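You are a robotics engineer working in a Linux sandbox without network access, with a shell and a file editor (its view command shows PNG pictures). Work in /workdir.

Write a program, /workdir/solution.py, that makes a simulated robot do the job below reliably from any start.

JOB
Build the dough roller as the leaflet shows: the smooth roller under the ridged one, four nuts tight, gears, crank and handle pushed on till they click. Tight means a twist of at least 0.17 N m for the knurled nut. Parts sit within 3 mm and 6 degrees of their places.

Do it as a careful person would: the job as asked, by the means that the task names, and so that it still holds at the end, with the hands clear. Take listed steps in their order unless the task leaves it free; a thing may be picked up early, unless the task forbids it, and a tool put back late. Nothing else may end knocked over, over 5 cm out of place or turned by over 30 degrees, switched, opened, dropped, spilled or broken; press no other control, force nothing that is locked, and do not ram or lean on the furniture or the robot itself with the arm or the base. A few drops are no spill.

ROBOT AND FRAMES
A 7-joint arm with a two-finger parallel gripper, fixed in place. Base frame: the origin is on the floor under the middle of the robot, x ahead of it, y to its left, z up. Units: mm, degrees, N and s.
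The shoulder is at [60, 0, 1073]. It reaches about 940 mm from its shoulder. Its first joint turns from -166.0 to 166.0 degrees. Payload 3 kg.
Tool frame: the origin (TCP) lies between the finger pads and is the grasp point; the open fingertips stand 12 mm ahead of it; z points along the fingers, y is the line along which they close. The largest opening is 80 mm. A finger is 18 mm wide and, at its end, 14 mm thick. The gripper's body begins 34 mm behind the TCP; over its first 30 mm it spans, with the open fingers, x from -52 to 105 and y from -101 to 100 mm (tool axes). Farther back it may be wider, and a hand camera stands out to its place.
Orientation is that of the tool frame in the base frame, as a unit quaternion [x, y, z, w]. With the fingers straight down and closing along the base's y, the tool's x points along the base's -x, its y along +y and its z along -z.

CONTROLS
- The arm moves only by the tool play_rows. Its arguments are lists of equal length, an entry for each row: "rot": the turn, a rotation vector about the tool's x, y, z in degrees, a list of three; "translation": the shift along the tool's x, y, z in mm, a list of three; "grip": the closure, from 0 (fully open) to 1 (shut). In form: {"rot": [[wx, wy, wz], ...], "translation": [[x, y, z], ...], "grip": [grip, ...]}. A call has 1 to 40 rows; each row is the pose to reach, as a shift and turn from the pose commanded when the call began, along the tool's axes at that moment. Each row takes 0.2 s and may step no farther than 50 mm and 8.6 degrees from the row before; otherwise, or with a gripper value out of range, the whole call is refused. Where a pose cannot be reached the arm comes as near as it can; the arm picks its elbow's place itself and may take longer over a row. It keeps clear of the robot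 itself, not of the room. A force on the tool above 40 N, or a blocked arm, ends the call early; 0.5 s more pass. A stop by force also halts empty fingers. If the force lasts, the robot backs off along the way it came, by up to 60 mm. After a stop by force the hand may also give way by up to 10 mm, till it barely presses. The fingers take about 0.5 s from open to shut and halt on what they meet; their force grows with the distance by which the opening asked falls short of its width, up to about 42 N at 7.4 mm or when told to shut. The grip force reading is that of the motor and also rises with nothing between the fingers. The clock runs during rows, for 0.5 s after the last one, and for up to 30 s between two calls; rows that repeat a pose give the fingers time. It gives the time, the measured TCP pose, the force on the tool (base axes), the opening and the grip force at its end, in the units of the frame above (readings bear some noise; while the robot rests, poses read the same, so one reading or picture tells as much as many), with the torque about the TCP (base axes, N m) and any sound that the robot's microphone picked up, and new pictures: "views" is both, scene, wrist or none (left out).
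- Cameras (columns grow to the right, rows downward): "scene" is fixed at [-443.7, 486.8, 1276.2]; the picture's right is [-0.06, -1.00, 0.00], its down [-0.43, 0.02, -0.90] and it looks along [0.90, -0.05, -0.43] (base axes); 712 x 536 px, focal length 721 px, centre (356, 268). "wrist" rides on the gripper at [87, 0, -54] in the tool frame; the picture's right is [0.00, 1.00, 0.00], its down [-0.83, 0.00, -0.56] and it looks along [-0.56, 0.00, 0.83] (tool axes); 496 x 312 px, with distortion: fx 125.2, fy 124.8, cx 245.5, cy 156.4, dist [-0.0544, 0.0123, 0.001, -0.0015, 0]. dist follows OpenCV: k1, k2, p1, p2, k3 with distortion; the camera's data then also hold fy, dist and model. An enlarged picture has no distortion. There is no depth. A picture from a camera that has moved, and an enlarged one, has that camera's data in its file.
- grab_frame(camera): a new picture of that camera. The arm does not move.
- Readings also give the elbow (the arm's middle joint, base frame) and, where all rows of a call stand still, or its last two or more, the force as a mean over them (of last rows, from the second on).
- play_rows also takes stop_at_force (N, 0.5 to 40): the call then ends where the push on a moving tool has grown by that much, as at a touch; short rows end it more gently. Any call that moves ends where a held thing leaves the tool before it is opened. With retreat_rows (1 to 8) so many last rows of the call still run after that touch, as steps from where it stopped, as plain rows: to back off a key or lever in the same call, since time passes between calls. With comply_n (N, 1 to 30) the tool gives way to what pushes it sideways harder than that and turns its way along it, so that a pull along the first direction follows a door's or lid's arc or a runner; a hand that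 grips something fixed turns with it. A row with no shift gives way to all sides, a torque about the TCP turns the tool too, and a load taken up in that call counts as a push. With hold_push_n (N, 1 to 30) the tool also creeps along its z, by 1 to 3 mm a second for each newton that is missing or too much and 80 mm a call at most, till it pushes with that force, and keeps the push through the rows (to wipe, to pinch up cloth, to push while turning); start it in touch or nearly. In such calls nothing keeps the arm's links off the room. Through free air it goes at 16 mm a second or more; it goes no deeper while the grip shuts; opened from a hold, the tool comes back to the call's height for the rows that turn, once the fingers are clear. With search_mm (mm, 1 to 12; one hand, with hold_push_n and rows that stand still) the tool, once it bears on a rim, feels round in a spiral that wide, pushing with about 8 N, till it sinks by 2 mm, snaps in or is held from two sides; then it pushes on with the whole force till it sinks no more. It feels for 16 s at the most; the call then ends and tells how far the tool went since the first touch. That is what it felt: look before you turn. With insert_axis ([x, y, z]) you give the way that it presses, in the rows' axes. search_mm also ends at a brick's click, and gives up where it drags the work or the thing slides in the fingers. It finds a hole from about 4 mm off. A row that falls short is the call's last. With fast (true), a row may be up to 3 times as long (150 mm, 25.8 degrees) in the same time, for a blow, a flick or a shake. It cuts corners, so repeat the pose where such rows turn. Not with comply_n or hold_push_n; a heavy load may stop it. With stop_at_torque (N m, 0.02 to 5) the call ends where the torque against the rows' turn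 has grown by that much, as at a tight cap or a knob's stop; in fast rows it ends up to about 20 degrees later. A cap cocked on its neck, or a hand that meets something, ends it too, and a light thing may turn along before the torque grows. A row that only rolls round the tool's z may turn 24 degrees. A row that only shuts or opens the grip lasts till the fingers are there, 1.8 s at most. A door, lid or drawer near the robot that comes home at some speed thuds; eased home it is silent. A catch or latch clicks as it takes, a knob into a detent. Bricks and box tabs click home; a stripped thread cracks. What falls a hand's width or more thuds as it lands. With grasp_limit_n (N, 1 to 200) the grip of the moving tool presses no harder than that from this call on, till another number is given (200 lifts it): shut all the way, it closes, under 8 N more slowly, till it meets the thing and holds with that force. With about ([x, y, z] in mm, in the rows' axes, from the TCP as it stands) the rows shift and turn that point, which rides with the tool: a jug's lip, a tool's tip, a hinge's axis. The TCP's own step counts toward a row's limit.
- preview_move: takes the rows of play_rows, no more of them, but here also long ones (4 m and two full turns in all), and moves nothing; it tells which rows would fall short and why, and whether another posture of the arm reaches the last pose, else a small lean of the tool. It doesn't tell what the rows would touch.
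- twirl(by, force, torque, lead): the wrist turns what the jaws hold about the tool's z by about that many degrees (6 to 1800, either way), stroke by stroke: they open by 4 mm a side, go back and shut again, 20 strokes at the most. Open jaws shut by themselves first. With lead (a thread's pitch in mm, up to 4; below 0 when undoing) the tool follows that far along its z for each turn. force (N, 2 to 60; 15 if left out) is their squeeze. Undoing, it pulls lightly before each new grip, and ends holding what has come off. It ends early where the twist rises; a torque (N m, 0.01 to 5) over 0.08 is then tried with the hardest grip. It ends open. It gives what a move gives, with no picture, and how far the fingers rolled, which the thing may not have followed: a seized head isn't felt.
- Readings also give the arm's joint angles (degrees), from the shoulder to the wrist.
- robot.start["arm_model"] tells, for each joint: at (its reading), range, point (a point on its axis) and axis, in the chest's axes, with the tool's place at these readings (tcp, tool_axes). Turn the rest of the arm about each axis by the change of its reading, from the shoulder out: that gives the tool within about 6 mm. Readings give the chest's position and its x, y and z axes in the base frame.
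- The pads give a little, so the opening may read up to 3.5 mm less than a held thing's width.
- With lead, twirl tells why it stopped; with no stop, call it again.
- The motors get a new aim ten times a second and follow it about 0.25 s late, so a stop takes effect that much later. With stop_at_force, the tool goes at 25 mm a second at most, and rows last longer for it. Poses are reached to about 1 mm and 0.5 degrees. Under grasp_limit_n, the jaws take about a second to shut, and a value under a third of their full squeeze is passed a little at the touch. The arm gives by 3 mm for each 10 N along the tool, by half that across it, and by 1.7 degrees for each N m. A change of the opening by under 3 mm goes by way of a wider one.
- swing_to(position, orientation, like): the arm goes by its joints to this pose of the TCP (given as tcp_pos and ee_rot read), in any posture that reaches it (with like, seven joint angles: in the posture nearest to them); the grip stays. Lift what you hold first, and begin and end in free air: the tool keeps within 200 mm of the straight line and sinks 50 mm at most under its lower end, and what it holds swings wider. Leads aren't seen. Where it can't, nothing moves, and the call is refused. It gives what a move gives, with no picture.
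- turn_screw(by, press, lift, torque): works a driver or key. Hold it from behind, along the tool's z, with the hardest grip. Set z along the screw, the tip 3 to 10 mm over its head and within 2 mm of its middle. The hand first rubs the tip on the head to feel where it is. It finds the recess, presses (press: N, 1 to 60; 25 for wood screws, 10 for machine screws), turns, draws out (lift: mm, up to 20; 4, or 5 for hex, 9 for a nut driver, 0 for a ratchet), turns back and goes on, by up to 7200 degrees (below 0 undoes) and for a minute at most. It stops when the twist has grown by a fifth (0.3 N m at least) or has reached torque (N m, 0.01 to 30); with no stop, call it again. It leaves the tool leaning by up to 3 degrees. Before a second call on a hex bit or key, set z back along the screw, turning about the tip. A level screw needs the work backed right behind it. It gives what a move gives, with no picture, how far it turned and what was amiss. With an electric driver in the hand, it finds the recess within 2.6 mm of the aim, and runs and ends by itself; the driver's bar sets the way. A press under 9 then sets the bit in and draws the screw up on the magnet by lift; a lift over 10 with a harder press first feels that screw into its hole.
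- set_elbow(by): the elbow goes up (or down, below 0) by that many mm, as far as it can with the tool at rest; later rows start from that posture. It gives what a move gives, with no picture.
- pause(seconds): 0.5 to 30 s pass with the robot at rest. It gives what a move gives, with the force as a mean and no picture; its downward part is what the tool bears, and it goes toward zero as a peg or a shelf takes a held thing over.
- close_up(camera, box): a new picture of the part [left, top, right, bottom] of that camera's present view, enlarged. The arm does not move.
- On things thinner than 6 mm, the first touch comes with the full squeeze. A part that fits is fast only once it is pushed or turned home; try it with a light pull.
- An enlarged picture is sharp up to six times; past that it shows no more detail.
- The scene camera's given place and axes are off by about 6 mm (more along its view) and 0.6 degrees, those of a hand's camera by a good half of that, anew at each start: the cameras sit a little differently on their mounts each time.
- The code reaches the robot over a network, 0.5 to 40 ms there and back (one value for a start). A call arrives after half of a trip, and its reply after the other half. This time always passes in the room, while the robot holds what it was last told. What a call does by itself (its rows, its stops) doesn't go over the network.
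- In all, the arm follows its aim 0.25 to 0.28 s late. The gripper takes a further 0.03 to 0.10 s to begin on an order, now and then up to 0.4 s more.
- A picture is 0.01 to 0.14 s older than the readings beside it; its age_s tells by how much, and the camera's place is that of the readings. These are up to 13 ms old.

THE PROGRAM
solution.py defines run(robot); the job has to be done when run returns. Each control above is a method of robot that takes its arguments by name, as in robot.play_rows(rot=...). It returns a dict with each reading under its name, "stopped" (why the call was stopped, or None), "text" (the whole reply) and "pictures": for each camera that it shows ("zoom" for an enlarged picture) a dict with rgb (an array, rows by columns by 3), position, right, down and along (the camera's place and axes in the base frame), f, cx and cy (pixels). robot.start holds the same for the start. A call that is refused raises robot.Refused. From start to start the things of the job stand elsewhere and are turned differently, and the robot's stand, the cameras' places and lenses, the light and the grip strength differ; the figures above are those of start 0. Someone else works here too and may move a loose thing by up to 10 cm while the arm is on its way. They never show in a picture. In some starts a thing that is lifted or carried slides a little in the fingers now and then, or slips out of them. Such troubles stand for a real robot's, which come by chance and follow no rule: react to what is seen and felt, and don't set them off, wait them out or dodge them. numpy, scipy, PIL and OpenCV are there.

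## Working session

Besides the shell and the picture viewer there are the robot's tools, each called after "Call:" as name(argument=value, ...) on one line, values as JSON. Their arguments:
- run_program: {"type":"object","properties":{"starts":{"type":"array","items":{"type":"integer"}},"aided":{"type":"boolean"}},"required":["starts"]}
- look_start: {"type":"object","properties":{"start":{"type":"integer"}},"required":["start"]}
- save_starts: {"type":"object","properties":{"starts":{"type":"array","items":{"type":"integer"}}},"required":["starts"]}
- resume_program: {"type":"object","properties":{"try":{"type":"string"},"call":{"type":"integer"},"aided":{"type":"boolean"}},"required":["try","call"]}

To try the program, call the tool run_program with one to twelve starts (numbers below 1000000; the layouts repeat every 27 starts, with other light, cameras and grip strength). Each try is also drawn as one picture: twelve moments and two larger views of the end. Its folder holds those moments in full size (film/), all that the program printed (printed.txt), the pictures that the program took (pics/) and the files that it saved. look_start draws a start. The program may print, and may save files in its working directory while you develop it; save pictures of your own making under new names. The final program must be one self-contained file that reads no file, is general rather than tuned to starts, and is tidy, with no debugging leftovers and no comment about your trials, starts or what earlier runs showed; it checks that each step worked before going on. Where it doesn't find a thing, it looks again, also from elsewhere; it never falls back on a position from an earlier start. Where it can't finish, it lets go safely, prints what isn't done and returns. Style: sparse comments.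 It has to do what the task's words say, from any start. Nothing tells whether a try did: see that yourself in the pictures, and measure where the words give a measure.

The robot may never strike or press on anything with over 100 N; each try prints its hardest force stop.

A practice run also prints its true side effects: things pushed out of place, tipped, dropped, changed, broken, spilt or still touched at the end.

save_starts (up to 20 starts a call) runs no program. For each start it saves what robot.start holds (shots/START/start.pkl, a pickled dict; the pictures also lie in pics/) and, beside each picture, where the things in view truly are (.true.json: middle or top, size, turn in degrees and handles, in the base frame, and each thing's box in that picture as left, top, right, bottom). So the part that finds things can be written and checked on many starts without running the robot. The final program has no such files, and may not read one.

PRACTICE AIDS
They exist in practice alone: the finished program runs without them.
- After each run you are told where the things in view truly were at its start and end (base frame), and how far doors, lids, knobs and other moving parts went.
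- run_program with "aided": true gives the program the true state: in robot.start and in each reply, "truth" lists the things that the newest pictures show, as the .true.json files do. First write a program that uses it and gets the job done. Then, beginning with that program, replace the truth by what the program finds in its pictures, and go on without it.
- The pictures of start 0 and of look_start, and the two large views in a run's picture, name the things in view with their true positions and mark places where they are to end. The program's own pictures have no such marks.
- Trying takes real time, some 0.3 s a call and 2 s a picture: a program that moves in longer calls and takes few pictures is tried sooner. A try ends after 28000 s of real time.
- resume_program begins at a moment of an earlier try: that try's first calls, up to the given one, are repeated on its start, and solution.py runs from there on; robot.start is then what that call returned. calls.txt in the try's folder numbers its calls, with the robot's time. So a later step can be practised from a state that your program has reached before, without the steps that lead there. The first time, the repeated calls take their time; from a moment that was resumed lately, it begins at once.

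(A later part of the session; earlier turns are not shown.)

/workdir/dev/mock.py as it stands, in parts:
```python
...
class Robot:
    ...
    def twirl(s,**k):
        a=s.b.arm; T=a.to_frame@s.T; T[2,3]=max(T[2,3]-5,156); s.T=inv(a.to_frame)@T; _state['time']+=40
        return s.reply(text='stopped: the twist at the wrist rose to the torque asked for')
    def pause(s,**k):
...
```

```bash
cd /workdir/dev; ls x_*.py; for r in 022_start33 022_start1 021_start33; do echo == $r; W=260 ./L $r | awk '/twirl/{f=1} f' | grep -v " go \|twin\|plan\|look\|hold\|base now\|fit\|before\|at grasp\|gripped\|nut seen" | sed 's/^\[\([0-9]*\) [0-9]* [0-9]*\]/\1/; s/stopped: the twist at the wrist rose to the torque asked for/TQ/' | head -24; done
```

```text
x_base.py
x_conf.py
x_nut.py
x_phys.py
x_run.py
x_settle.py
x_survey.py
x_weak.py
== 022_start33
57 X twirl fingers rolled: 1010.0 | strokes: 7 LEFT 70.0
61 X twirl fingers rolled: 1080.0 | strokes: 7 LEFT 70.0
65 X twirl fingers rolled: 56.0 | strokes: 2 | TQ LEFT 11.0
67 X home [-0.11 0.45 8.46]
98 X at (0 0 0) mean 0.14 sd 0.02 f [0.6 1. 0.7] w 21.8-23.5 m [12 21 14 20 17 14 7 2] LEFT 0.0
129 X at (0 0 0) mean 0.08 sd 0.02 f [-0.2 1.1 -0.7] w 21.8-23.5 m [-2 -10 24 21 14 6 11 2] LEFT 0.0
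160 X at (0 0 2.50) mean 0.09 sd 0.02 f [0.6 1.8 -1.2] w 21.6-23.5 m [-2 -7 24 21 21 12 4 1] LEFT 0.0
191 X at (0 0 -3) mean 0.06 sd 0.02 f [0.1 0.6 -0.] w 21.7-22.8 m [-4 -12 18 20 11 9 4 2] LEFT 0.0
222 X at (0 0 -6) mean 0.06 sd 0.02 f [-0.9 -1.6 -0.] w 21.5-23.0 m [-2 -17 13 19 18 12 8 0] LEFT 0.0
253 X at (2 0 0) mean 0.10 sd 0.01 f [1.4 4.4 -0.5] w 22.1-23.3 m [0 -8 19 23 19 15 9 1] LEFT 0.0
284 X at (-2 0 0) mean 0.10 sd 0.02 f [-0.9 -3.5 -1.1] w 21.9-23.6 m [1 -8 24 22 19 14 6 1] LEFT 0.0
315 X at (4 0 0) mean 0.11 sd 0.01 f [1.4 4.5 -0.6] w 21.9-23.4 m [0 -6 23 24 18 13 10 3] LEFT 0.0
323 X roll 8 dt 4.9 q7 84.5 m0 +0.05 m +0.04 w 23.2 g 20 f0 [-0.3 1. -0.4] f [0.1 -0.3 -0.] LEFT 0.0
331 X roll 24 dt 2.1 q7 87.6 m0 +0.02 m +0.01 w 23.2 g 20 f0 [-1.5 -2.6 0.3] f [-1.4 -2.7 -0.3] LEFT 0.0
339 X roll 24 dt 2.1 q7 88.6 m0 -0.16 m -0.17 w 23.4 g 20 f0 [0.8 -0.6 -0.3] f [0.3 -0.1 0.1] LEFT 0.0
352 X top 15 166.76 166.66 dt 2.7 q7 4.9 m0 +0.10 m +0.06 w 8.2 g 0 f0 [3.8 -2.9 -14.6] f [3.8 -3.4 -13.5] LEFT 0.0
366 X top 28 166.66 166.56 dt 2.7 q7 0.0 m0 +0.10 m +0.17 w 7.1 g 0 f0 [8.7 -7.9 -27.6] f [8.6 -8.3 -29.3] LEFT 0.0
371 placed knurled nut 0.94 76 0.20 [-0.37 -0.5 -1.48] [-1.02 0.13 0.] [-75.37 -27.5 146.52]
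== 022_start1
83 X twirl fingers rolled: 1050.0 | strokes: 7 LEFT 30.0
87 X twirl fingers rolled: 1080.0 | strokes: 7 LEFT 30.0
91 X twirl fingers rolled: 11.0 | strokes: 2 | TQ LEFT 8.0
93 X home [0.6 -0.78 8.37]
124 X at (0 0 0) mean 0.10 sd 0.02 f [-0.1 -0.8 0.3] w 21.6-23.3 m [-2 -9 20 17 20 17 16 5] LEFT 0.0
155 X at (0 0 0) mean 0.10 sd 0.02 f [-0.5 -1.7 -0.3] w 21.8-23.4 m [0 -3 -12 33 22 19 12 10] LEFT 0.0
186 X at (0 0 2.50) mean 0.11 sd 0.02 f [0.2 -0.3 0.6] w 21.4-23.2 m [2 -2 -8 28 23 15 16 11] LEFT 0.0
217 X at (0 0 -3) mean 0.09 sd 0.02 f [-0.4 -1.1 -0.4] w 21.7-23.0 m [4 -1 -10 20 21 16 14 10] LEFT 0.0
248 X at (0 0 -6) mean 0.08 sd 0.02 f [-0.1 0.2 -0.3] w 21.3-23.2 m [2 -1 -11 15 23 14 15 10] LEFT 0.0
279 X at (2 0 0) mean 0.11 sd 0.02 f [1.1 3.2 -0.1] w 21.7-23.6 m [6 0 -8 23 23 20 17 11] LEFT 0.0
310 X at (-2 0 0) mean 0.11 sd 0.02 f [-1. -3.4 -0.6] w 21.8-23.5 m [0 2 -6 27 20 24 10 9] LEFT 0.0
341 X at (4 0 0) mean 0.13 sd 0.02 f [2.6 6.5 -0.1] w 21.8-23.3 m [7 0 -4 27 25 24 16 12] LEFT 0.0
349 X roll 8 dt 4.9 q7 82.8 m0 +0.15 m +0.15 w 23.1 g 21 f0 [1.2 2.3 -0.4] f [0.6 2.5 -0.3] LEFT 0.0
357 X roll 24 dt 2.1 q7 88.0 m0 +0.11 m -0.01 w 23.3 g 21 f0 [-1. -0.7 -0.5] f [0.4 -0.2 -0.] LEFT 0.0
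365 X roll 24 dt 2.1 q7 87.5 m0 -0.02 m -0.02 w 23.4 g 21 f0 [-0.5 0.7 -0.2] f [-0.1 0. -0.1] LEFT 0.0
378 X top 15 166.57 166.57 dt 2.7 q7 6.7 m0 +0.08 m +0.06 w 8.1 g 0 f0 [3.4 -5.7 -14.7] f [3.3 -4.7 -14.9] LEFT 0.0
392 X top 28 166.47 166.57 dt 2.8 q7 0.3 m0 +0.16 m +0.17 w 7.2 g 0 f0 [12.7 -9.9 -28.5] f [14. -9.7 -29.] LEFT 0.0
397 placed knurled nut 0.87 76 0.20 [-0.4 -0.48 -1.13] [-0.8 -0.16 0.] [-75.4 -27.48 146.87]
== 021_start33
55 X twirl fingers rolled: 1010.0 | strokes: 7 17.00
59 X twirl fingers rolled: 1080.0 | strokes: 7 16.00
63 X twirl fingers rolled: 55.0 | strokes: 2 | TQ -43.00
73 X roll 3 dt 7.5 q7 7.9 m0 +0.03 m +0.03 w 22.6 g 20 f0 [0. 2.3 0.2] f [0.4 2.7 0.1] -54.00
81 X roll 3 dt 7.5 q7 9.8 m0 -0.05 m -0.06 w 22.7 g 20 f0 [-1.2 -1.9 -0.2] f [-2.1 -1.6 -0.1] -54.00
89 X roll 8 dt 5.5 q7 95.5 m0 -0.02 m -0.03 w 22.6 g 20 f0 [-2.1 -3. -1.3] f [-1.3 -2.9 -0.8] -54.00
97 X roll 8 dt 0.7 out of reach, approached as far as the arm can: row 1 (row 1: joint 7 at its end q7 118.7 m0 +0.07 m +0.10 w 22.1 g 20 f0 [0.2 0.1 0.2] f [-0.2 -0.3 -0.1] -54.00
105 X roll 24 dt 0.7 out of reach, approached as far as the arm can: row 1 (row 1: joint 7 at its end q7 118.6 m0 +0.07 m +0.04 w 22.1 g 20 f0 [0. 2.7 0.] f [0.1 2.5 -0.2] -54.00
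113 X roll 24 dt 1.1 out of reach, approached as far as the arm can: row 1 (row 1: joint 2, 7 at its q7 118.7 m0 +0.15 m +0.16 w 21.9 g 20 f0 [5.1 -3.4 -1.] f [4.1 -3.2 0.1] -54.00
121 X roll 24 dt 0.8 out of reach, approached as far as the arm can: row 1 (row 1: joint 2, 7 at its q7 118.6 m0 +0.09 m +0.08 w 22.0 g 20 f0 [-0.9 0.6 0.] f [-0.1 -0.8 -0.2] -54.00
125 refused row 1 steps farther than a row can; nothing moved
128 X roll 70 dt 0.0 q7 118.6 m0 +0.08 m +0.08 w 22.2 g 20 f0 [-0.4 -1. -0.1] f [0.3 -1.5 0.1] -54.00
132 refused row 1 steps farther than a row can; nothing moved
135 X roll 70 dt 0.0 q7 118.5 m0 +0.06 m +0.07 w 21.9 g 20 f0 [-0.1 0.5 0.1] f [-0.2 0.8 -0.2] -54.00
144 X shift (1.50 0 0) q7 118.4 m0 +0.12 m +0.15 w 21.9 g 20 f0 [-3. 1.7 -2.4] f [-3. 1.1 -2.5] 
149 X shift (1.50 0 0) q7 118.5 m0 +0.16 m +0.15 w 21.9 g 20 f0 [-6.8 3. -2.9] f [-7.2 3.3 -2.5] 
154 X shift (-3 0 0) q7 118.3 m0 +0.12 m +0.14 w 21.9 g 20 f0 [4.1 2.4 -2.] f [4.8 2. -2.] 
159 X shift (0 0 -2) q7 118.3 m0 +0.15 m +0.16 w 21.8 g 20 f0 [3.1 0.4 1.7] f [2.9 0.3 1.6] 
164 X shift (0 0 -2) q7 118.4 m0 +0.22 m +0.16 w 21.9 g 20 f0 [0.7 0.5 8.8] f [-0.5 -0.3 9.] 
177 X top 15 166.79 166.69 dt 0.7 out of reach, approached as far as the arm can: row 1 (row 1: joint 7 at its end q7 118.9 m0 +0.05 m +0.04 w 10.2 g 0 f0 [-2.7 -1.9 -15.] f [-2.5 -1.9 -15.8] -54.00
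191 X top 28 166.69 166.59 dt 0.7 out of reach, approached as far as the arm can: row 1 (row 1: joint 7 at its end q7 118.8 m0 +0.00 m -0.02 w 9.9 g 1 f0 [-3.8 -1.3 -26.5] f [-3.2 -2.5 -27.2] -54.00
205 X top 28 166.70 166.60 dt 0.7 out of reach, approached as far as the arm can: row 1 (row 1: joint 7 at its end q7 119.1 m0 -0.04 m -0.10 w 9.3 g 0 f0 [-2.8 -2.9 -26.7] f [-3.2 -2.5 -26.7] -54.00
208 X end -54.00
211 placed knurled nut 0.96 76 0.81 [-0.61 0.7 -0.72] [0.49 0.13 -0.] [-75.61 -26.3 147.28]
```

```bash
cd /workdir/dev; wc -l src/*.py; cat build.py
```

```text
    88 src/a_geom.py
   141 src/b_shape.py
   168 src/c_parts.py
   164 src/d_view.py
   236 src/e_search.py
   244 src/f_arm.py
   109 src/g_survey.py
   278 src/h_world.py
   301 src/i_plan.py
   337 src/j_job.py
   432 src/k_build.py
  2498 total
import glob,sys,re
src=''.join(open(f).read().rstrip('\n')+'\n\n\n' for f in sorted(glob.glob('/workdir/dev/src/*.py')))
if len(sys.argv)>1:
    src=src.replace('def run(robot)','def real_run(robot)')+open('/workdir/dev/harness.py').read()+'\n\n'+''.join(open(a).read()+'\n\n' for a in sys.argv[1:])
else:
    src=''.join(l for l in src.splitlines(True) if not l.rstrip().endswith('# dev')).rstrip('\n')+'\n'
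compile(src,'solution.py','exec')
open('/workdir/solution.py','w').write(src); print(src.count('\n'),'lines')
```

```bash
cd /workdir/dev; cat src/k_build.py | head -420
```

```text
# ---------------------------------------------------------------- putting together

TIGHT, PITCH, THREAD, NUT_HOLD = 0.17, 1.0, 5.3, 8.5
PATIENCE = 1000.0
AXLES = np.array([-ROD_X * X, ROD_X * X])


def roller_lies(T):
    """The smooth roller in its notches, with axles beside them, or with an end of the drum on a block."""
    beside = [(0, 0, 0), (0, -6.5, 5), (0, 6.5, 5)]
    ends = AXLES + [*itertools.product(beside, beside), ((3, 0, 0), (3, 0, 19)), ((-3, 0, 19), (-3, 0, 7))]
    return [T @ pose((a + b) / 2, align(X, b - a)) for a, b in ends]


class Builder(Handler):
    def __init__(self, robot):
        super().__init__(robot)
        self.steps = leaflet()
        self.steps = dev_steps(self.steps)  # dev

    def measure_base(self, place):
        """The shift of the work near place, as seen from here; None if it is not where it was thought to be."""
        world = self.world
        view = self.photograph([place + [90 * a, 70 * b, -30] for a, b in SIGNS] + [place + 30 * Z], BASE, *world.fixed())
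        fit = fit_pose([view], world.work(), world.base, (1, 1, 0.4, 0.02, 0.02, 0.4), pose(place), reaches=(2, 1.5, 1, 0.7))
        note('base now', fit.share, fit.count, fit.x[[0, 1, 2, 5]], fit.sigma[[0, 1, 2, 5]])  # dev
        show(view, world.work(), fit.T)  # dev
        if fit.count < 50:
            return np.eye(4)
        if fit.share > 0.55 and norm(fit.x[:2]) < 2.2 and abs(fit.x[5]) < 1.0:
            return fit.T @ inv(world.base)

    def relocate_base(self):
        """Measures the base anew from two sides, looking past whatever is held."""
        world, work = self.world, self.world.work()

        def pictures(margin):
            T = look_pose(apply(world.base, (0, 0, 60)), tool_axes(90, 10 * X), 300)
            for side in sorted((-240, 240), key=lambda x: abs(T[0, 3] + x - self.arm.T[0, 3])):
                self.go(self.arm.within_reach(shifted(T, side * X)))
                yield self.photograph(around(work, world.base, margin), BASE, *world.fixed())

        def best(views, starts, tries):
            return max((fit_pose(views, work, T, (6, 6, 0.2, 0.02, 0.02, 3), reaches=(6, 4, 3, 2, 1.5, 1, 0.7), tries=tries, good=0.7)
                        for T in starts), key=lambda f: f.share * min(f.count, 300))

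        views = list(pictures(20))
        fit = best(views, [world.base], 12)
        if fit.share < 0.6:
            views = list(pictures(120))
            kind = Kind('base', 1, work, 'green', ((-95, -70, PLATE), (-62, -45, PLATE)), [(Z, PLATE, 360)], [])
            x, y = apply(world.base, kind.paint.mean(0))[:2]
            found = search(views, kind, grid((x - 160, x + 160), (y - 160, y + 160)), kind.rests, [0])
            fit = best(views, [world.base] + [pose((*T[:2, 3], 0), turn(Z, heading(T[:3, 0]))) for T in found], 0)
        note('relocate', fit.share, fit.count, fit.T[:3, 3], heading(fit.T[:3, 0]))  # dev
        show(views[-1], work, fit.T)  # dev
        if fit.share < 0.5:
            raise Trouble('the base is not where it was')
        world.move_base(pose((*fit.T[:2, 3], 0), turn(Z, heading(fit.T[:3, 0]))))

    def look_from_side(self):
        self.go(self.arm.within_reach(look_pose(apply(self.world.base, (115, 0, LOWER)), tool_axes(180), 190)))

    def measure_crank(self, anywhere):
        """Follows the crank, which turns freely on its axle, and tells how it has moved; None if it is not on its seat."""
        crank, handles = self.world.built(CRANK)[0], self.world.built(HANDLE)
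        view = self.photograph(around(crank.shape, crank.T, 55 if anywhere else 12), crank, *handles)
        work = joined([(t.shape, inv(crank.T) @ t.T) for t in [crank] + handles])
        starts = [crank.T @ S for S in (spins(X, 6) if anywhere else [np.eye(4)])]
        fits = [fit_pose([view], work, T, (1.5, 0.6, 0.6, 3, 0.3, 0.3), T, reaches=(3, 2, 1.5, 1, 0.7)) for T in starts]
        fit = max(fits, key=lambda f: f.share * f.count ** 0.5)
        note('crank now', fit.share, fit.count, fit.x, fit.T[:3, 3], np.degrees(np.arctan2(fit.T[2, 1], fit.T[1, 1])))  # dev
        show(view, work, fit.T)  # dev
        if fit.share < 0.52 and fit.count > 25:
            return None
        D = fit.T @ inv(crank.T) if fit.count > 25 else np.eye(4)
        for thing in [crank] + handles:
            thing.put(D @ thing.T)
        return D

    def check_crank(self):
        """A crank that has left its seat has to be put on anew, and so has its handle."""
        if self.measure_crank(True) is None:
            crank = self.world.built(CRANK)[0]
            crank.checked = crank.tight = False
            for handle in self.world.built(HANDLE):
                self.lose(handle, handle.middle, 'came loose with the crank')
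            raise Trouble('the crank has come loose')

    def seat_of(self, kind, seat):
        return seat.on(self.world.built(CRANK)[0].T if kind is HANDLE else self.world.base)

    def left(self, goal, way):
        return (self.arm.T[:3, 3] - goal[:3, 3]) @ way

    def astray(self, goal, way):
        return norm(np.cross(self.arm.T[:3, 3] - goal[:3, 3], way))

    def wiggle(self, way, depth, degrees, radius=0.0):
        """Rocks and circles the held part about its way while it bears on what stops it."""
        arm, rows = self.arm, []
        centre = (arm.T @ inv(self.G))[:3, 3]
        for k in np.linspace(0, 1, 33 if radius else 17):
            aside = radius * min(1, 8 * k, 8 - 8 * k) * turn(way, 1440 * k) @ across(way)[0]
            rows.append(pose(centre + aside - depth * way, turn(way, degrees * np.sin(2 * np.pi * k))) @ pose(-centre) @ arm.T)
        arm.play(rows)

    def line_up(self, seat, goal):
        for d in (seat.mouth + 10, seat.mouth + 3):
            self.arm.move(shifted(goal, d * seat.way), 4, stop_at_force=6)
        note('  before', self.arm.T[:3, 3] - goal[:3, 3], self.arm.off(goal)[1], self.arm.stopped)  # dev
        self.check_hold()

    def advance(self, seat, goal, short, near):
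        """Brings the held part along the seat's way till it is within near of its stop; false if it will not go."""
        arm, way, kind = self.arm, seat.way, self.held.kind
        end, remedies = short or -3, 0
        arm.move(shifted(goal, max(end, seat.mouth - 20) * way), 4, stop_at_force=6)
        for _ in range(10):
            note('  at', arm.T[:3, 3] - goal[:3, 3], arm.off(goal)[1], arm.force, tail(arm))  # dev
            before = self.left(goal, way)
            if arm.clicked() or self.slipped() and before < seat.mouth - 4:
                return True
            self.check_hold()
            if self.astray(goal, way) > 4 or before < short - 7:
                return False
            if before < short + near:
                return True
            arm.shift((end - before) * way, 5, stop_at_force=12, comply_n=2)
            if before - self.left(goal, way) < 1.5 and self.left(goal, way) > short + near and not arm.clicked():
                remedies += 1
                note('  remedy', remedies, arm.T[:3, 3] - goal[:3, 3], arm.force)  # dev
                if remedies > 3:
                    break
                if remedies == 2:
                    self.wiggle(way, 2, 9 if kind is GEAR else 0.8)
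                else:
                    arm.push(-way, 8, search_mm=2.5)
        return self.left(goal, way) < short + 2.5

    def lower(self, seat, goal, short):
        """Lowers the held part; one that has to fall the last bit is first aimed well."""
        if not self.advance(seat, goal, short, 1.3 if self.held.kind is GUARD else 2.5):
            return False
        for _ in range(6 if self.held.kind is SMOOTH else 0):
            if self.astray(goal, Z) > 0.7:
                self.arm.move(shifted(goal, (short - 2) * Z), stop_at_force=6)
                note('  aim', self.arm.T[:3, 3] - goal[:3, 3], self.arm.force)  # dev
        self.check_hold()
        return self.held.kind is not GUARD or self.settle_guard(goal)

    def settle_guard(self, goal):
        """Shuffles the plate under a light push, since a hole may hang where a rod's thread ends."""
        self.wiggle(Z, 0.3 * (5 - self.arm.force[2]), 1.0, 1.2)
        note('  settled', self.arm.T[:3, 3] - goal[:3, 3], self.arm.off(goal)[1], self.arm.force, tail(self.arm))  # dev
        self.check_hold()
        return self.left(goal, Z) < 0.5

    def start_nut(self, goal):
        """Sets the held nut on its thread; false if it stays on the rod's end or slides past."""
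        arm = self.arm
        arm.move(shifted(goal, 1.5 * Z), 1.3, stop_at_force=4)
        note('  nut at', arm.T[:3, 3] - goal[:3, 3], arm.force, self.G[:3, 3], tail(arm))  # dev
        for _ in range(2):
            self.check_hold()
            if self.left(goal, Z) > THREAD + 2:
                arm.push(-Z, 5, search_mm=2.5)
                note('  nut searched', arm.T[:3, 3] - goal[:3, 3], arm.force, tail(arm))  # dev
        self.check_hold()
        return abs(self.left(goal, Z) - THREAD) < 2 and self.astray(goal, Z) < 4

    def nut_rise(self, nut):
        """How far the nut stands above its place."""
        view = self.photograph(around(nut.shape, shifted(nut.T, 4 * Z), 18), nut)
        fit = max((fit_pose([view], nut.shape, shifted(nut.T, rise * Z), (1, 1, 2, 1, 1, 1), reaches=(3, 2, 1.5, 1, 0.7))
                   for rise in range(0, 14, 3)), key=lambda f: f.share)
        note('  nut seen', fit.share, fit.T[:3, 3], fit.T[:3, 3] - self.arm.T[:3, 3])  # dev
        show(view, nut.shape, fit.T)  # dev
        if fit.share < 0.45:
            self.arm.grip(34)
            self.arm.shift(50 * Z, 15)
            self.lose(nut, nut.middle, 'did not stay on its rod')
        return max(fit.T[2, 3] - nut.T[2, 3] + 0.7, 0.0)

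    def cinch(self, degrees):
        """Turns the nut with the hardest grip till the pads ride up its ribs; tells the twist that it bears, and the squeeze."""
        arm, twists, widths, borne = self.arm, [], [], 0.0
        arm.roll(min(-12 - degrees - arm.q[6], 0))
        arm.grip(0)
        arm.roll(degrees, 3)
        squeeze = arm.squeeze
        while borne < TIGHT + 0.02 and len(widths) < 20:
            arm.roll(3)
            twists.append(arm.twist(4))
            widths.append(arm.width)
            borne = max(borne, np.convolve(twists[-5:], (0.5, 0.5)).max() * (arm.width > min(widths) + 0.6))
        note('  cinch', borne, squeeze, arm.q[6], np.array(twists), np.array(widths))  # dev
        arm.grip(34)
        return borne, squeeze

    def bears_twist(self):
        """Weak jaws give their full twist only while they turn, so they turn on well past the stop and are asked for less at rest."""
        if self.cinch(48)[0] > TIGHT + 0.02:
            return True
        borne, squeeze = self.cinch(105)
        return borne > min(TIGHT + 0.02, 0.0048 * max(squeeze, 18))

    def tighten(self, nut):
        """Turns the nut down its thread till it bears on the guard; one that only spins is lifted off again."""
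        arm = self.arm
        if norm(arm.T[:3, 3] - nut.middle) > 25:
            arm.aim_opening(34)
            self.go(pose(nut.middle + 45 * Z, tool_axes(heading(nut.middle - arm.kinematics.shoulder))))
            arm.move(pose(nut.middle + (self.nut_rise(nut) + NUT_HOLD) * Z, arm.T[:3, :3]), 4, stop_at_force=6)
        for calls in range(5):
            arm.take(arm.robot.twirl(by=1800, lead=PITCH, torque=TIGHT))
            note('  twirl', arm.T[:3, 3] - nut.middle, arm.force, arm.width, arm.q[6], tail(arm))  # dev
            arm.aim_opening(34)
            twisted, rise = 'torque asked' in arm.text, self.nut_rise(nut)
            arm.shift((nut.middle[2] + rise + NUT_HOLD - arm.T[2, 3]) * Z, stop_at_force=6)
            nut.tight = rise < 2.5 and (twisted or calls > 2) and self.bears_twist()
            if nut.tight:
                probe(self, nut)  # dev
                return arm.shift(50 * Z, 15)
        arm.grip(0)
        G, span = centred(inv(shifted(nut.T, rise * Z)) @ arm.T), arm.width
        if arm.shift(25 * Z, 2, stop_at_force=8):
            nut.built, self.held, self.G, self.span = False, nut, G, span
        else:
            arm.grip(34)
        arm.shift(40 * Z, 15)
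        raise Trouble('a nut did not get tight')

    def click_on(self, seat, goal):
        arm, way = self.arm, seat.way
        entered = self.advance(seat, goal, 0, 4)
        for force in (8, 12, 16):
            if entered and not arm.clicked() and not self.slipped():
                arm.shift(-(self.left(goal, way) + 8) * way, 1.5, stop_at_force=max(force - arm.force @ way, 3))
                note('  push', force, arm.T[:3, 3] - goal[:3, 3], arm.force, arm.width, tail(arm))  # dev
        if arm.clicked():
            # Strain left in the arm could pull the part off as the fingers open.
            note('  strained', arm.T[:3, 3] - goal[:3, 3], arm.force, arm.reply['moment'])  # dev
            arm.play([arm.T] * 4, comply_n=1)
            note('  eased', arm.T[:3, 3] - goal[:3, 3], arm.force, arm.reply['moment'], tail(arm))  # dev
        return arm.clicked() or entered and self.slipped()

    def way_off(self, thing, seat, goal):
        """The open hand's shift off a part; it leaves a pushed-on one upward where it can, so as not to draw it off."""
        arm, points = self.arm, self.world.points(thing)
        for slant in (0, 0.4, 1) if seat.way[2] < 0.5 else ():
            d = 45 * between_fingers(Z + slant * seat.way, arm.T)
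            path = np.array([shifted(arm.T, k * d) for k in np.linspace(0, 1, 6)])
            room = hand_room(points, path, arm.width, arm.width)
            if room.min() > min(4, room[0] - 0.3) and arm.reaches(path):
                return d
        return max(50 * seat.way[2], seat.run - self.left(goal, seat.way)) * seat.way

    def install(self, kind, step):
        """Takes the held part to its seat and puts it in."""
        arm, thing, failures, relocated = self.arm, self.held, 0, False
        for _ in range(7):
            if kind is HANDLE:
                self.look_from_side()
                if self.measure_base(apply(self.world.base, (COLLAR, 0, LOWER))) is None:
                    self.relocate_base()
                    self.look_from_side()
                self.check_crank()
            seat = self.seat_of(kind, step)
            choice = self.planner.as_held(thing, seat, self.G, self.span)
            if not choice or failures == 3:
                break
            note('fit', desc(choice))  # dev
            self.go(shifted(choice.tool, seat.run * seat.way))
            self.measure_hold()
            D = self.measure_crank(False) if kind is HANDLE else self.measure_base(choice.T[:3, 3])
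            if D is None and not relocated:
                self.relocate_base()
                relocated = True
                continue
            T = choice.T if D is None else D @ choice.T
            goal = T @ self.G
            if not alike(goal, choice.tool):
                continue
            self.line_up(seat, goal)
            arm.heard = ''
            if kind is NUT:
                done = self.start_nut(goal)
            elif seat.way[2] < 0.5:
                done = self.click_on(seat, goal)
            else:
                goal = spoil(kind, goal)  # dev
                done = self.lower(seat, goal, choice.short)
            if done:
                thing.put(min(self.seat_of(kind, step).poses, key=lambda P: norm(P - T)))
                thing.built, self.held = True, None
                if kind is not NUT:
                    arm.grip(choice.opening)
                    note('released', arm.width, arm.force, tail(arm))  # dev
                    arm.shift(self.way_off(thing, seat, goal), 15)
                    note('left', arm.T[:3, 3] - goal[:3, 3], arm.force, tail(arm))  # dev
                    thing.tight = arm.clicked()
                return
            slid = kind is NUT and self.left(goal, Z) < THREAD - 2
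            arm.shift((seat.run - self.left(goal, seat.way)) * seat.way, 5, comply_n=2)
            self.check_hold()
            failures += 1
            if slid and failures > 1:
                # A nut that slides past the thread is taken to be upside down.
                self.G, thing.surety = kind.twin @ self.G, SURE
                break
            if failures == 2:
                self.relocate_base()
                relocated = True
        self.set_down()
        raise Trouble('the %s did not go into its place' % kind.name)

    def roll_home(self, roller, T, home):
        """Rolls the smooth roller from T toward its notches; false if it lies in them."""
        offsets = apply(inv(home) @ T, AXLES) - AXLES
        end = np.argmax(np.abs(offsets[:, 1]) + offsets[:, 2])
        _, y, z = offsets[end]
        if abs(y) < 3.5 and z < 9:
            return False
        outward = np.sign(y) * Y if abs(y) > 3.5 else unit(AXLES[end])
        way = -18 * home[:3, :3] @ outward
        self.stroke(roller, apply(T, 0.55 * AXLES[end]) + 20 * Z - way / 2, way)
        return True

    def look_onto(self, thing, seat):
        if seat.way[2] < 0.5:
            self.look_from_side()
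        else:
            self.go(self.arm.within_reach(look_pose(thing.middle, tool_axes(180 if thing.kind is SMOOTH else 90), 200)))

    def inspect(self, thing, step):
        """Checks in a picture that the part stayed in its place."""
        kind = thing.kind
        seat = self.seat_of(kind, step)
        unlatched = seat.way[2] < 0.5 and not thing.tight
        if seat.way[2] < 0.5 or norm(self.arm.T[:3, 3] - thing.middle) > 170:
            self.look_onto(thing, seat)
        if self.measure_base(thing.middle) is None:
            self.relocate_base()
            self.look_onto(thing, seat)
        if kind is CRANK:
            self.measure_crank(True)
        if kind is HANDLE:
            self.check_crank()
        view = self.photograph(around(thing.shape, thing.T, 20), thing)
        fit = fit_pose([view], thing.shape, thing.T, (2, 2, 2, 2, 2, 2), tries=20, good=0.75)
        if kind is SMOOTH:
            lies = [fit_pose([view], thing.shape, T, (2, 1, 1, 1, 0.5, 0.5), reaches=(3, 2, 1.5, 1, 0.7)) for T in roller_lies(thing.T)]
            fit = max([fit] + lies, key=lambda f: f.share)
        if fit.share < 0.6:
            others = [fit_pose([view], thing.shape, shifted(thing.T, d * seat.way), (2, 2, 2, 2, 2, 2)) for d in np.arange(4, seat.run, 4)]
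            fit = max([fit] + [f for f in others if (f.share > 0.75 or unlatched) and f.count > 40], key=lambda f: f.share)
        paint = colour_score([view], kind.colour, apply(fit.T, kind.paint)[None])[0]
        note('placed', kind.name, fit.share, fit.count, paint, fit.T[:3, 3] - thing.T[:3, 3], fit.x[3:], fit.T[:3, 3])  # dev
        show(view, thing.shape, fit.T)  # dev
        if fit.share < 0.35 and paint < 0.4 and fit.count > 25:
            self.lose(thing, thing.middle, 'did not stay in its place')
        if kind is SMOOTH and fit.share > 0.6 and self.roll_home(thing, fit.T, self.seat_of(kind, step).poses[0]):
            raise Trouble('the smooth roller does not lie in its notches')
        if kind is RIDGED:
            fit.T, thing.surety = right_way_round([view], kind, fit.T, thing.surety)
        awry = norm(fit.T[:3, 3] - thing.T[:3, 3]) > 5 or norm(rotvec(inv(fit.T) @ thing.T)) > 6
        if fit.share > 0.75 and awry or unlatched:
            thing.built, thing.way, thing.examined = False, seat.way, seat.way[2] < 0.5
            thing.put(fit.T)
            raise Trouble('the %s does not sit in its place' % kind.name)
        if fit.share > 0.55 and kind in (SMOOTH, RIDGED, GEAR):
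            thing.put(shifted(thing.T, np.clip((fit.T[:3, 3] - thing.T[:3, 3]) @ thing.T[:3, 0], -2, 2) * thing.T[:3, 0]))

    def occupant(self, kind, step):
        place = self.seat_of(kind, step).poses[0][:3, 3]
        return next((t for t in self.world.built(kind) if norm(t.T[:3, 3] - place) < 15), None)

    def remaining(self):
        """The steps from the first on that is not done and checked."""
        return list(itertools.dropwhile(lambda step: getattr(self.occupant(*step), 'checked', False), self.steps))

    def complete(self):
        """Does what is left of the next step."""
        steps = self.remaining()
        kind, step = steps[0]
        if self.held and self.held.kind is not kind:
            self.set_down()
        if not self.occupant(kind, step):
            if not self.held:
                self.clear_site(steps)
                self.fetch(kind, self.seat_of(kind, step))
            self.install(kind, step)
        thing = self.occupant(kind, step)
        if kind is NUT and not thing.tight:
            self.tighten(thing)
        self.inspect(thing, step)
        thing.checked = True

    def persist(self, action, *arguments, attempts=8):
        began = self.arm.time
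        for left in reversed(range(attempts)):
            try:
                return action(*arguments)
            except (Trouble, self.arm.robot.Refused) as trouble:
                note('TROUBLE', trouble)  # dev
                if not left or self.arm.time > began + PATIENCE:
                    raise

    def withdraw(self):
        if self.held:
            self.set_down(wherever=True)
        self.go(self.arm.over(self.arm.T, 320))


def run(robot):
    builder = Builder(robot)
    try:
        builder.persist(calibrate, builder.arm, attempts=3)
        builder.persist(builder.take_stock, attempts=2)
```

```bash
cd /workdir/dev; sed -n 420,440p src/k_build.py; python build.py; grep -n -E "DEV|note\(|keep\(|_state|tail\(|show\(|desc\(|probe\(|spoil\(|name_of|dev_steps|open\(|print\(" /workdir/solution.py; python -m pyflakes /workdir/solution.py 2>&1 | head -20; cat src/f_arm.py
```

```text
        builder.persist(builder.take_stock, attempts=2)
        for _ in range(len(builder.steps) + 4):
            if builder.remaining():
                note('STEP', builder.remaining()[0][0].name)  # dev
                builder.persist(builder.complete)
    except (Trouble, robot.Refused) as trouble:
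        print('Stopped: %s.' % trouble)
    if builder.remaining():
        print('Not done: %s.' % ', '.join(kind.name for kind, _ in builder.remaining()))
    try:
        builder.persist(builder.withdraw, attempts=3)
    except (Trouble, robot.Refused) as trouble:
        print('The hand could not be withdrawn: %s.' % trouble)
2457 lines
2451:        print('Stopped: %s.' % trouble)
2453:        print('Not done: %s.' % ', '.join(kind.name for kind, _ in builder.remaining()))
2457:        print('The hand could not be withdrawn: %s.' % trouble)
python3.13: No module named pyflakes
# ---------------------------------------------------------------- arm

CAMERA = np.array([87.0, 0.0, -53.0])
SIGHT = unit([-0.56, 0.0, 0.83])
SWING_HEIGHT = 270.0
BODY = [((-20, -103, -128), (20, 103, -34)), ((-44, -44, -255), (44, 44, -100)), ((-32, -32, -100), (32, 32, -86)),
        ((-52, -17, -85), (-29, 17, -39)), ((69, -15, -82), (107, 15, -41)),
        ((28, -6, -100), (52, 6, -75)), ((50, -6, -90), (76, 6, -64))]


def hand_boxes(opening):
    """Low and high corners of the hand's boxes in the tool's frame; the first four are the fingers."""
    w = opening / 2
    fingers = [((-9, w, -8), (9, w + 14, 12)), ((-9, -w - 14, -8), (9, -w, 12)),
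               ((-10.5, w + 1, -34), (10.5, w + 26, -8)), ((-10.5, -w - 26, -34), (10.5, -w - 1, -8))]
    return np.array(fingers + BODY, float)


def hand_shape(opening):
    s = Shape()
    for lo, hi in hand_boxes(opening)[:5]:
        s.box(lo, hi, edges=False)
    return s.done()


def spin_of(T):
    """The heading that the hand's camera would look along with the lean taken out."""
    x, z = T[..., :3, 0], T[..., :3, 2]
    return heading((z - Z) * x[..., 2:] / (z[..., 2:] - 1) - x)


def tool_axes(spin, lean=(0, 0, 0)):
    return turn(lean) @ turn(Z, spin) @ DOWN


class Kinematics:
    """The arm's joints, in the frame that to_frame leads to from the robot's."""

    def __init__(self, start, to_frame):
        model = start['arm_model']
        chest = to_frame @ pose(start['chest position'], np.array(start['chest axes']).T)
        self.rest = np.array(model['at'], float)
        self.range = np.array(model['range'], float)
        self.range[3, 0] = 30.0
        self.points = apply(chest, model['point'])
        self.axes = unit(np.array(model['axis']) @ chest[:3, :3].T)
        self.tool = to_frame @ pose(start['tcp_pos'], Rotation.from_quat(start['ee_rot']).as_matrix())
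        self.shoulder, self.ahead = self.points[0], heading(chest[:3, 0])

    def forward(self, q):
        R, t = np.tile(np.eye(3), (len(q), 1, 1)), np.zeros((len(q), 3))
        points, axes = [], []
        for j in range(7):
            points.append(R @ self.points[j] + t)
            axes.append(R @ self.axes[j])
            R = R @ Rotation.from_rotvec(np.radians(q[:, j] - self.rest[j])[:, None] * self.axes[j]).as_matrix()
            t = points[-1] - R @ self.points[j]
        return R @ self.tool[:3, :3], R @ self.tool[:3, 3] + t, np.stack(points, 1), np.stack(axes, 1)

    def solve(self, poses):
        """Joint angles, room to the joints' ends (below 0: out of reach), and the centres of balls that cover the forearm."""
        poses = np.asarray(poses).reshape(-1, 4, 4)
        q = np.tile([0.0, 25, 0, 105, 0, 50, 0], (len(poses), 1))
        azimuth = heading(poses[:, :3, 3] - 150 * poses[:, :3, 2] - self.shoulder)
        q[:, 0] = wrap(azimuth - self.ahead)
        q[:, 6] = wrap(azimuth - spin_of(poses) + 45) - 45
        ease = np.array([1, 1, 0.6, 1, 1, 1, 1])
        for _ in range(20):
            R, p, points, axes = self.forward(q)
            miss = np.hstack([(poses[:, :3, 3] - p) / 300,
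                              Rotation.from_matrix(poses[:, :3, :3] @ R.transpose(0, 2, 1)).as_rotvec()])
            J = np.concatenate([np.cross(axes, p[:, None] - points) / 300, axes], 2) * ease[:, None]
            step = np.degrees(J @ np.linalg.solve(J.transpose(0, 2, 1) @ J + 1e-3 * np.eye(6), miss[..., None]))[..., 0] * ease
            q = np.clip(q + step / np.maximum(1, np.abs(step).max(1, keepdims=True) / 20), *self.range.T)
        room = np.minimum(q - self.range[:, 0], self.range[:, 1] - q).min(1)
        error = 300 * np.linalg.norm(miss, axis=1)
        spine = np.stack([points[:, 5] + k * (points[:, 3] - points[:, 5]) for k in (0, 0.25, 0.5)], 1)
        balls = np.hstack([spine, spine + 62 * axes[:, 5:6]])
        # With the forearm nearly along the tool, the wrist may lie far round the tool's axis.
        swing = np.radians(np.clip(56 - 2 * q[:, 5:6], 0, 80)) * R[:, :, 2]
        swung = [(balls[:, ::3] - p[:, None]) @ Rotation.from_rotvec(k * swing).as_matrix() + p[:, None] for k in (-1, 1)]
        return q, np.where(error < 1, room, -error), np.hstack([balls] + swung)


def between(A, B, count):
    turning = rotvec(B[:3, :3] @ A[:3, :3].T)
    return [pose(A[:3, 3] + k * (B[:3, 3] - A[:3, 3]), turn(turning * k) @ A[:3, :3])
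            for k in (np.arange(count) + 1) / count]


def line(A, B, step=40.0):
    return between(A, B, int(max(norm(B[:3, 3] - A[:3, 3]) / step, norm(rotvec(inv(A) @ B)) / 8)) + 1)


class Arm:
    """The robot's arm and hand camera, with poses in a frame of choice."""

    def __init__(self, robot):
        self.robot = robot
        self.camera = View(robot.start['pictures']['wrist'])
        self.mount, self.cast = np.eye(4), None
        self.reply, self.heard = robot.start, ''
        self.to_frame = np.eye(4)
        self.rebase(np.eye(4))
        self.aim_opening(self.width)

    def rebase(self, T):
        self.to_frame = inv(T) @ self.to_frame
        self.kinematics = Kinematics(self.robot.start, self.to_frame)
        self.take(self.reply)

    def take(self, reply):
        self.reply, self.time = reply, reply['time_s']
        self.T = self.to_frame @ pose(reply['tcp_pos'], Rotation.from_quat(reply['ee_rot']).as_matrix())
        self.width, self.squeeze = reply['grip_width'], reply['grip_force']
        self.force = self.to_frame[:3, :3] @ reply.get('mean force', reply['wrist_force'])
        self.q = np.array(reply['joint angles'], float)
        self.stopped = reply.get('stopped')
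        self.text = reply.get('text', '').lower()
        self.heard += ''.join(row for row in self.text.splitlines() if row.startswith('heard'))
        return not self.stopped

    def play(self, poses, **options):
        """Runs through these tool poses and comes to rest; false if the robot stopped on the way."""
        while poses:
            back = inv(self.T)
            rows, poses = [back @ T for T in poses[:38]], poses[38:]
            rows += rows[-1:] * 2
            if not self.take(self.robot.play_rows(rot=[rotvec(D).tolist() for D in rows],
                                                  translation=[D[:3, 3].tolist() for D in rows],
                                                  grip=[self.closure] * len(rows), **options)):
                return False
            if poses:
                poses = line(self.T, poses[0], 45) + poses[1:]
        return True

    def move(self, T, step=40.0, **options):
        return self.play(line(self.T, T, step), **options)

    def shift(self, d, step=40.0, **options):
        return self.move(shifted(self.T, d), step, **options)

    def roll(self, degrees, step=8.0):
        return self.play([self.T @ pose(R=turn(Z, a)) for a in np.linspace(0, degrees, int(abs(degrees) / step) + 2)[1:]])

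    def twist(self, readings):
        """The mean torque on the resting tool about the upright."""
        return np.mean([self.robot.pause(seconds=0.5)['moment'][2] for _ in range(readings)])

    def off(self, T):
        return norm(T[:3, 3] - self.T[:3, 3]), norm(rotvec(inv(T) @ self.T))

    def push(self, direction, force, **options):
        """Bears on something with a steady force."""
        return self.play([self.T], hold_push_n=force, insert_axis=(direction @ self.T[:3, :3]).tolist(), **options)

    def aim_opening(self, opening):
        self.closure = float(np.clip(1 - opening / 80, 0, 1))

    def grip(self, opening, **options):
        self.aim_opening(opening)
        return self.play([self.T], **options)

    def clicked(self):
        return max(self.heard.rfind('snap'), self.heard.rfind('click')) > self.heard.rfind('pop')

    def reaches(self, T, room=3.0):
        return self.kinematics.solve(T)[1].min() > room

    def within_reach(self, T, room=6.0, most=400):
        inward = unit((self.kinematics.shoulder - T[:3, 3]) * [1, 1, 0])
        poses = [shifted(T, d * inward) for d in np.linspace(0, most, 17)]
        return poses[int(np.argmax(self.kinematics.solve(poses)[1] > room))]

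    def over(self, T, height):
        return T if T[2, 3] >= height else self.within_reach(raised(T, height), 1.0, 64)

    def travel(self, T, height):
        """Up to that height, round the shoulder, and down to T; false if it did not get there."""
        start, over = self.over(self.T, height), self.over(T, height)
        rising = line(self.T, start, 30) + [start] if start[2, 3] > self.T[2, 3] + 3 else []
        if not self.play(rising + self.arc(start, over)):
            return False
        like = self.kinematics.solve(over)[0][0]
        if self.off(over)[0] > 12 or self.off(over)[1] > 4:
            note('swing', self.off(over), self.q, like)  # dev
            self.move(self.over(self.T, SWING_HEIGHT), 30)
            if not self.swing(self.over(over, SWING_HEIGHT), like):
                return False
        elif abs(self.q[2] - like[2]) > 30:
            self.take(self.robot.set_elbow(by=150))
            note('elbow', self.off(over), self.q, like)  # dev
        return T[2, 3] > height - 3 and self.off(T)[0] < 5 or self.play(line(self.T, over, 10) + line(over, T, 30))

    def swing(self, T, like):
        T = inv(self.to_frame) @ T
        try:
            return self.take(self.robot.swing_to(position=T[:3, 3].tolist(), like=like.tolist(),
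                                                 orientation=Rotation.from_matrix(T[:3, :3]).as_quat().tolist()))
        except self.robot.Refused:
            return False

    def arc(self, A, B):
        centre = self.kinematics.shoulder
        ends = []
        for T, near in ((A, -self.q[6]), (B, -self.kinematics.solve(B)[0][0, 6])):
            d = T[:3, 3] - centre
            azimuth = self.kinematics.ahead + wrap(heading(d) - self.kinematics.ahead)
            lean = turn(Z, -azimuth) @ rotvec(align(-Z, T[:3, 2]))
            ends.append(np.array([azimuth, norm(d[:2]), d[2], near + wrap(spin_of(T) - azimuth - near), *lean]))

        def at(k):
            s = ends[0] + k * (ends[1] - ends[0])
            about = turn(Z, s[0])
            return pose(centre + about @ [s[1], 0, s[2]], about @ tool_axes(s[3], s[4:]))

        probe = [at(k) for k in np.linspace(0, 1, 7)]
        need = max(max(norm(a[:3, 3] - b[:3, 3]) / 44, norm(rotvec(inv(a) @ b)) / 8) for a, b in zip(probe, probe[1:]))
        steps = np.ones(int(6 * need) + 1)
        if len(steps) > 1:
            steps = np.concatenate([[0.5], steps[1:], [0.5]])
        return [at(k) for k in np.cumsum(steps) / steps.sum()]

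    def view(self, picture):
        view = View(picture, self.mount, [(hand_shape(self.width), self.T, 1.5)], self.cast, self.to_frame)
        view.hand = (self.T, self.width)  # dev
        return view

    def wide_picture(self):
        return self.view(self.robot.grab_frame(camera='wrist')['pictures']['wrist'])

    def picture(self, points, zoom=6.0):
        """An enlarged picture of the hand's camera round these points."""
        q = (apply(inv(self.T), points) - CAMERA) @ np.column_stack([Y, np.cross(SIGHT, Y), SIGHT])
        xy = q[:, :2] / np.maximum(q[:, 2:], 20)
        r2 = np.minimum((xy ** 2).sum(1, keepdims=True), 4)
        camera = self.camera
        uv = xy * (1 + r2 * (camera.dist[0] + r2 * camera.dist[1])) * camera.focal + camera.centre
        size = np.array([camera.width, camera.height], float)
        uv = np.clip(uv, 0, size)
        half = size / 2 * np.clip((np.ptp(uv, axis=0) / size).max(), 1 / zoom, 0.95)
        middle = np.clip((uv.min(0) + uv.max(0)) / 2, half, size - half)
        reply = self.robot.close_up(camera='wrist', box=[*(middle - half).tolist(), *(middle + half).tolist()])
        return self.view(reply['pictures']['zoom'])
```

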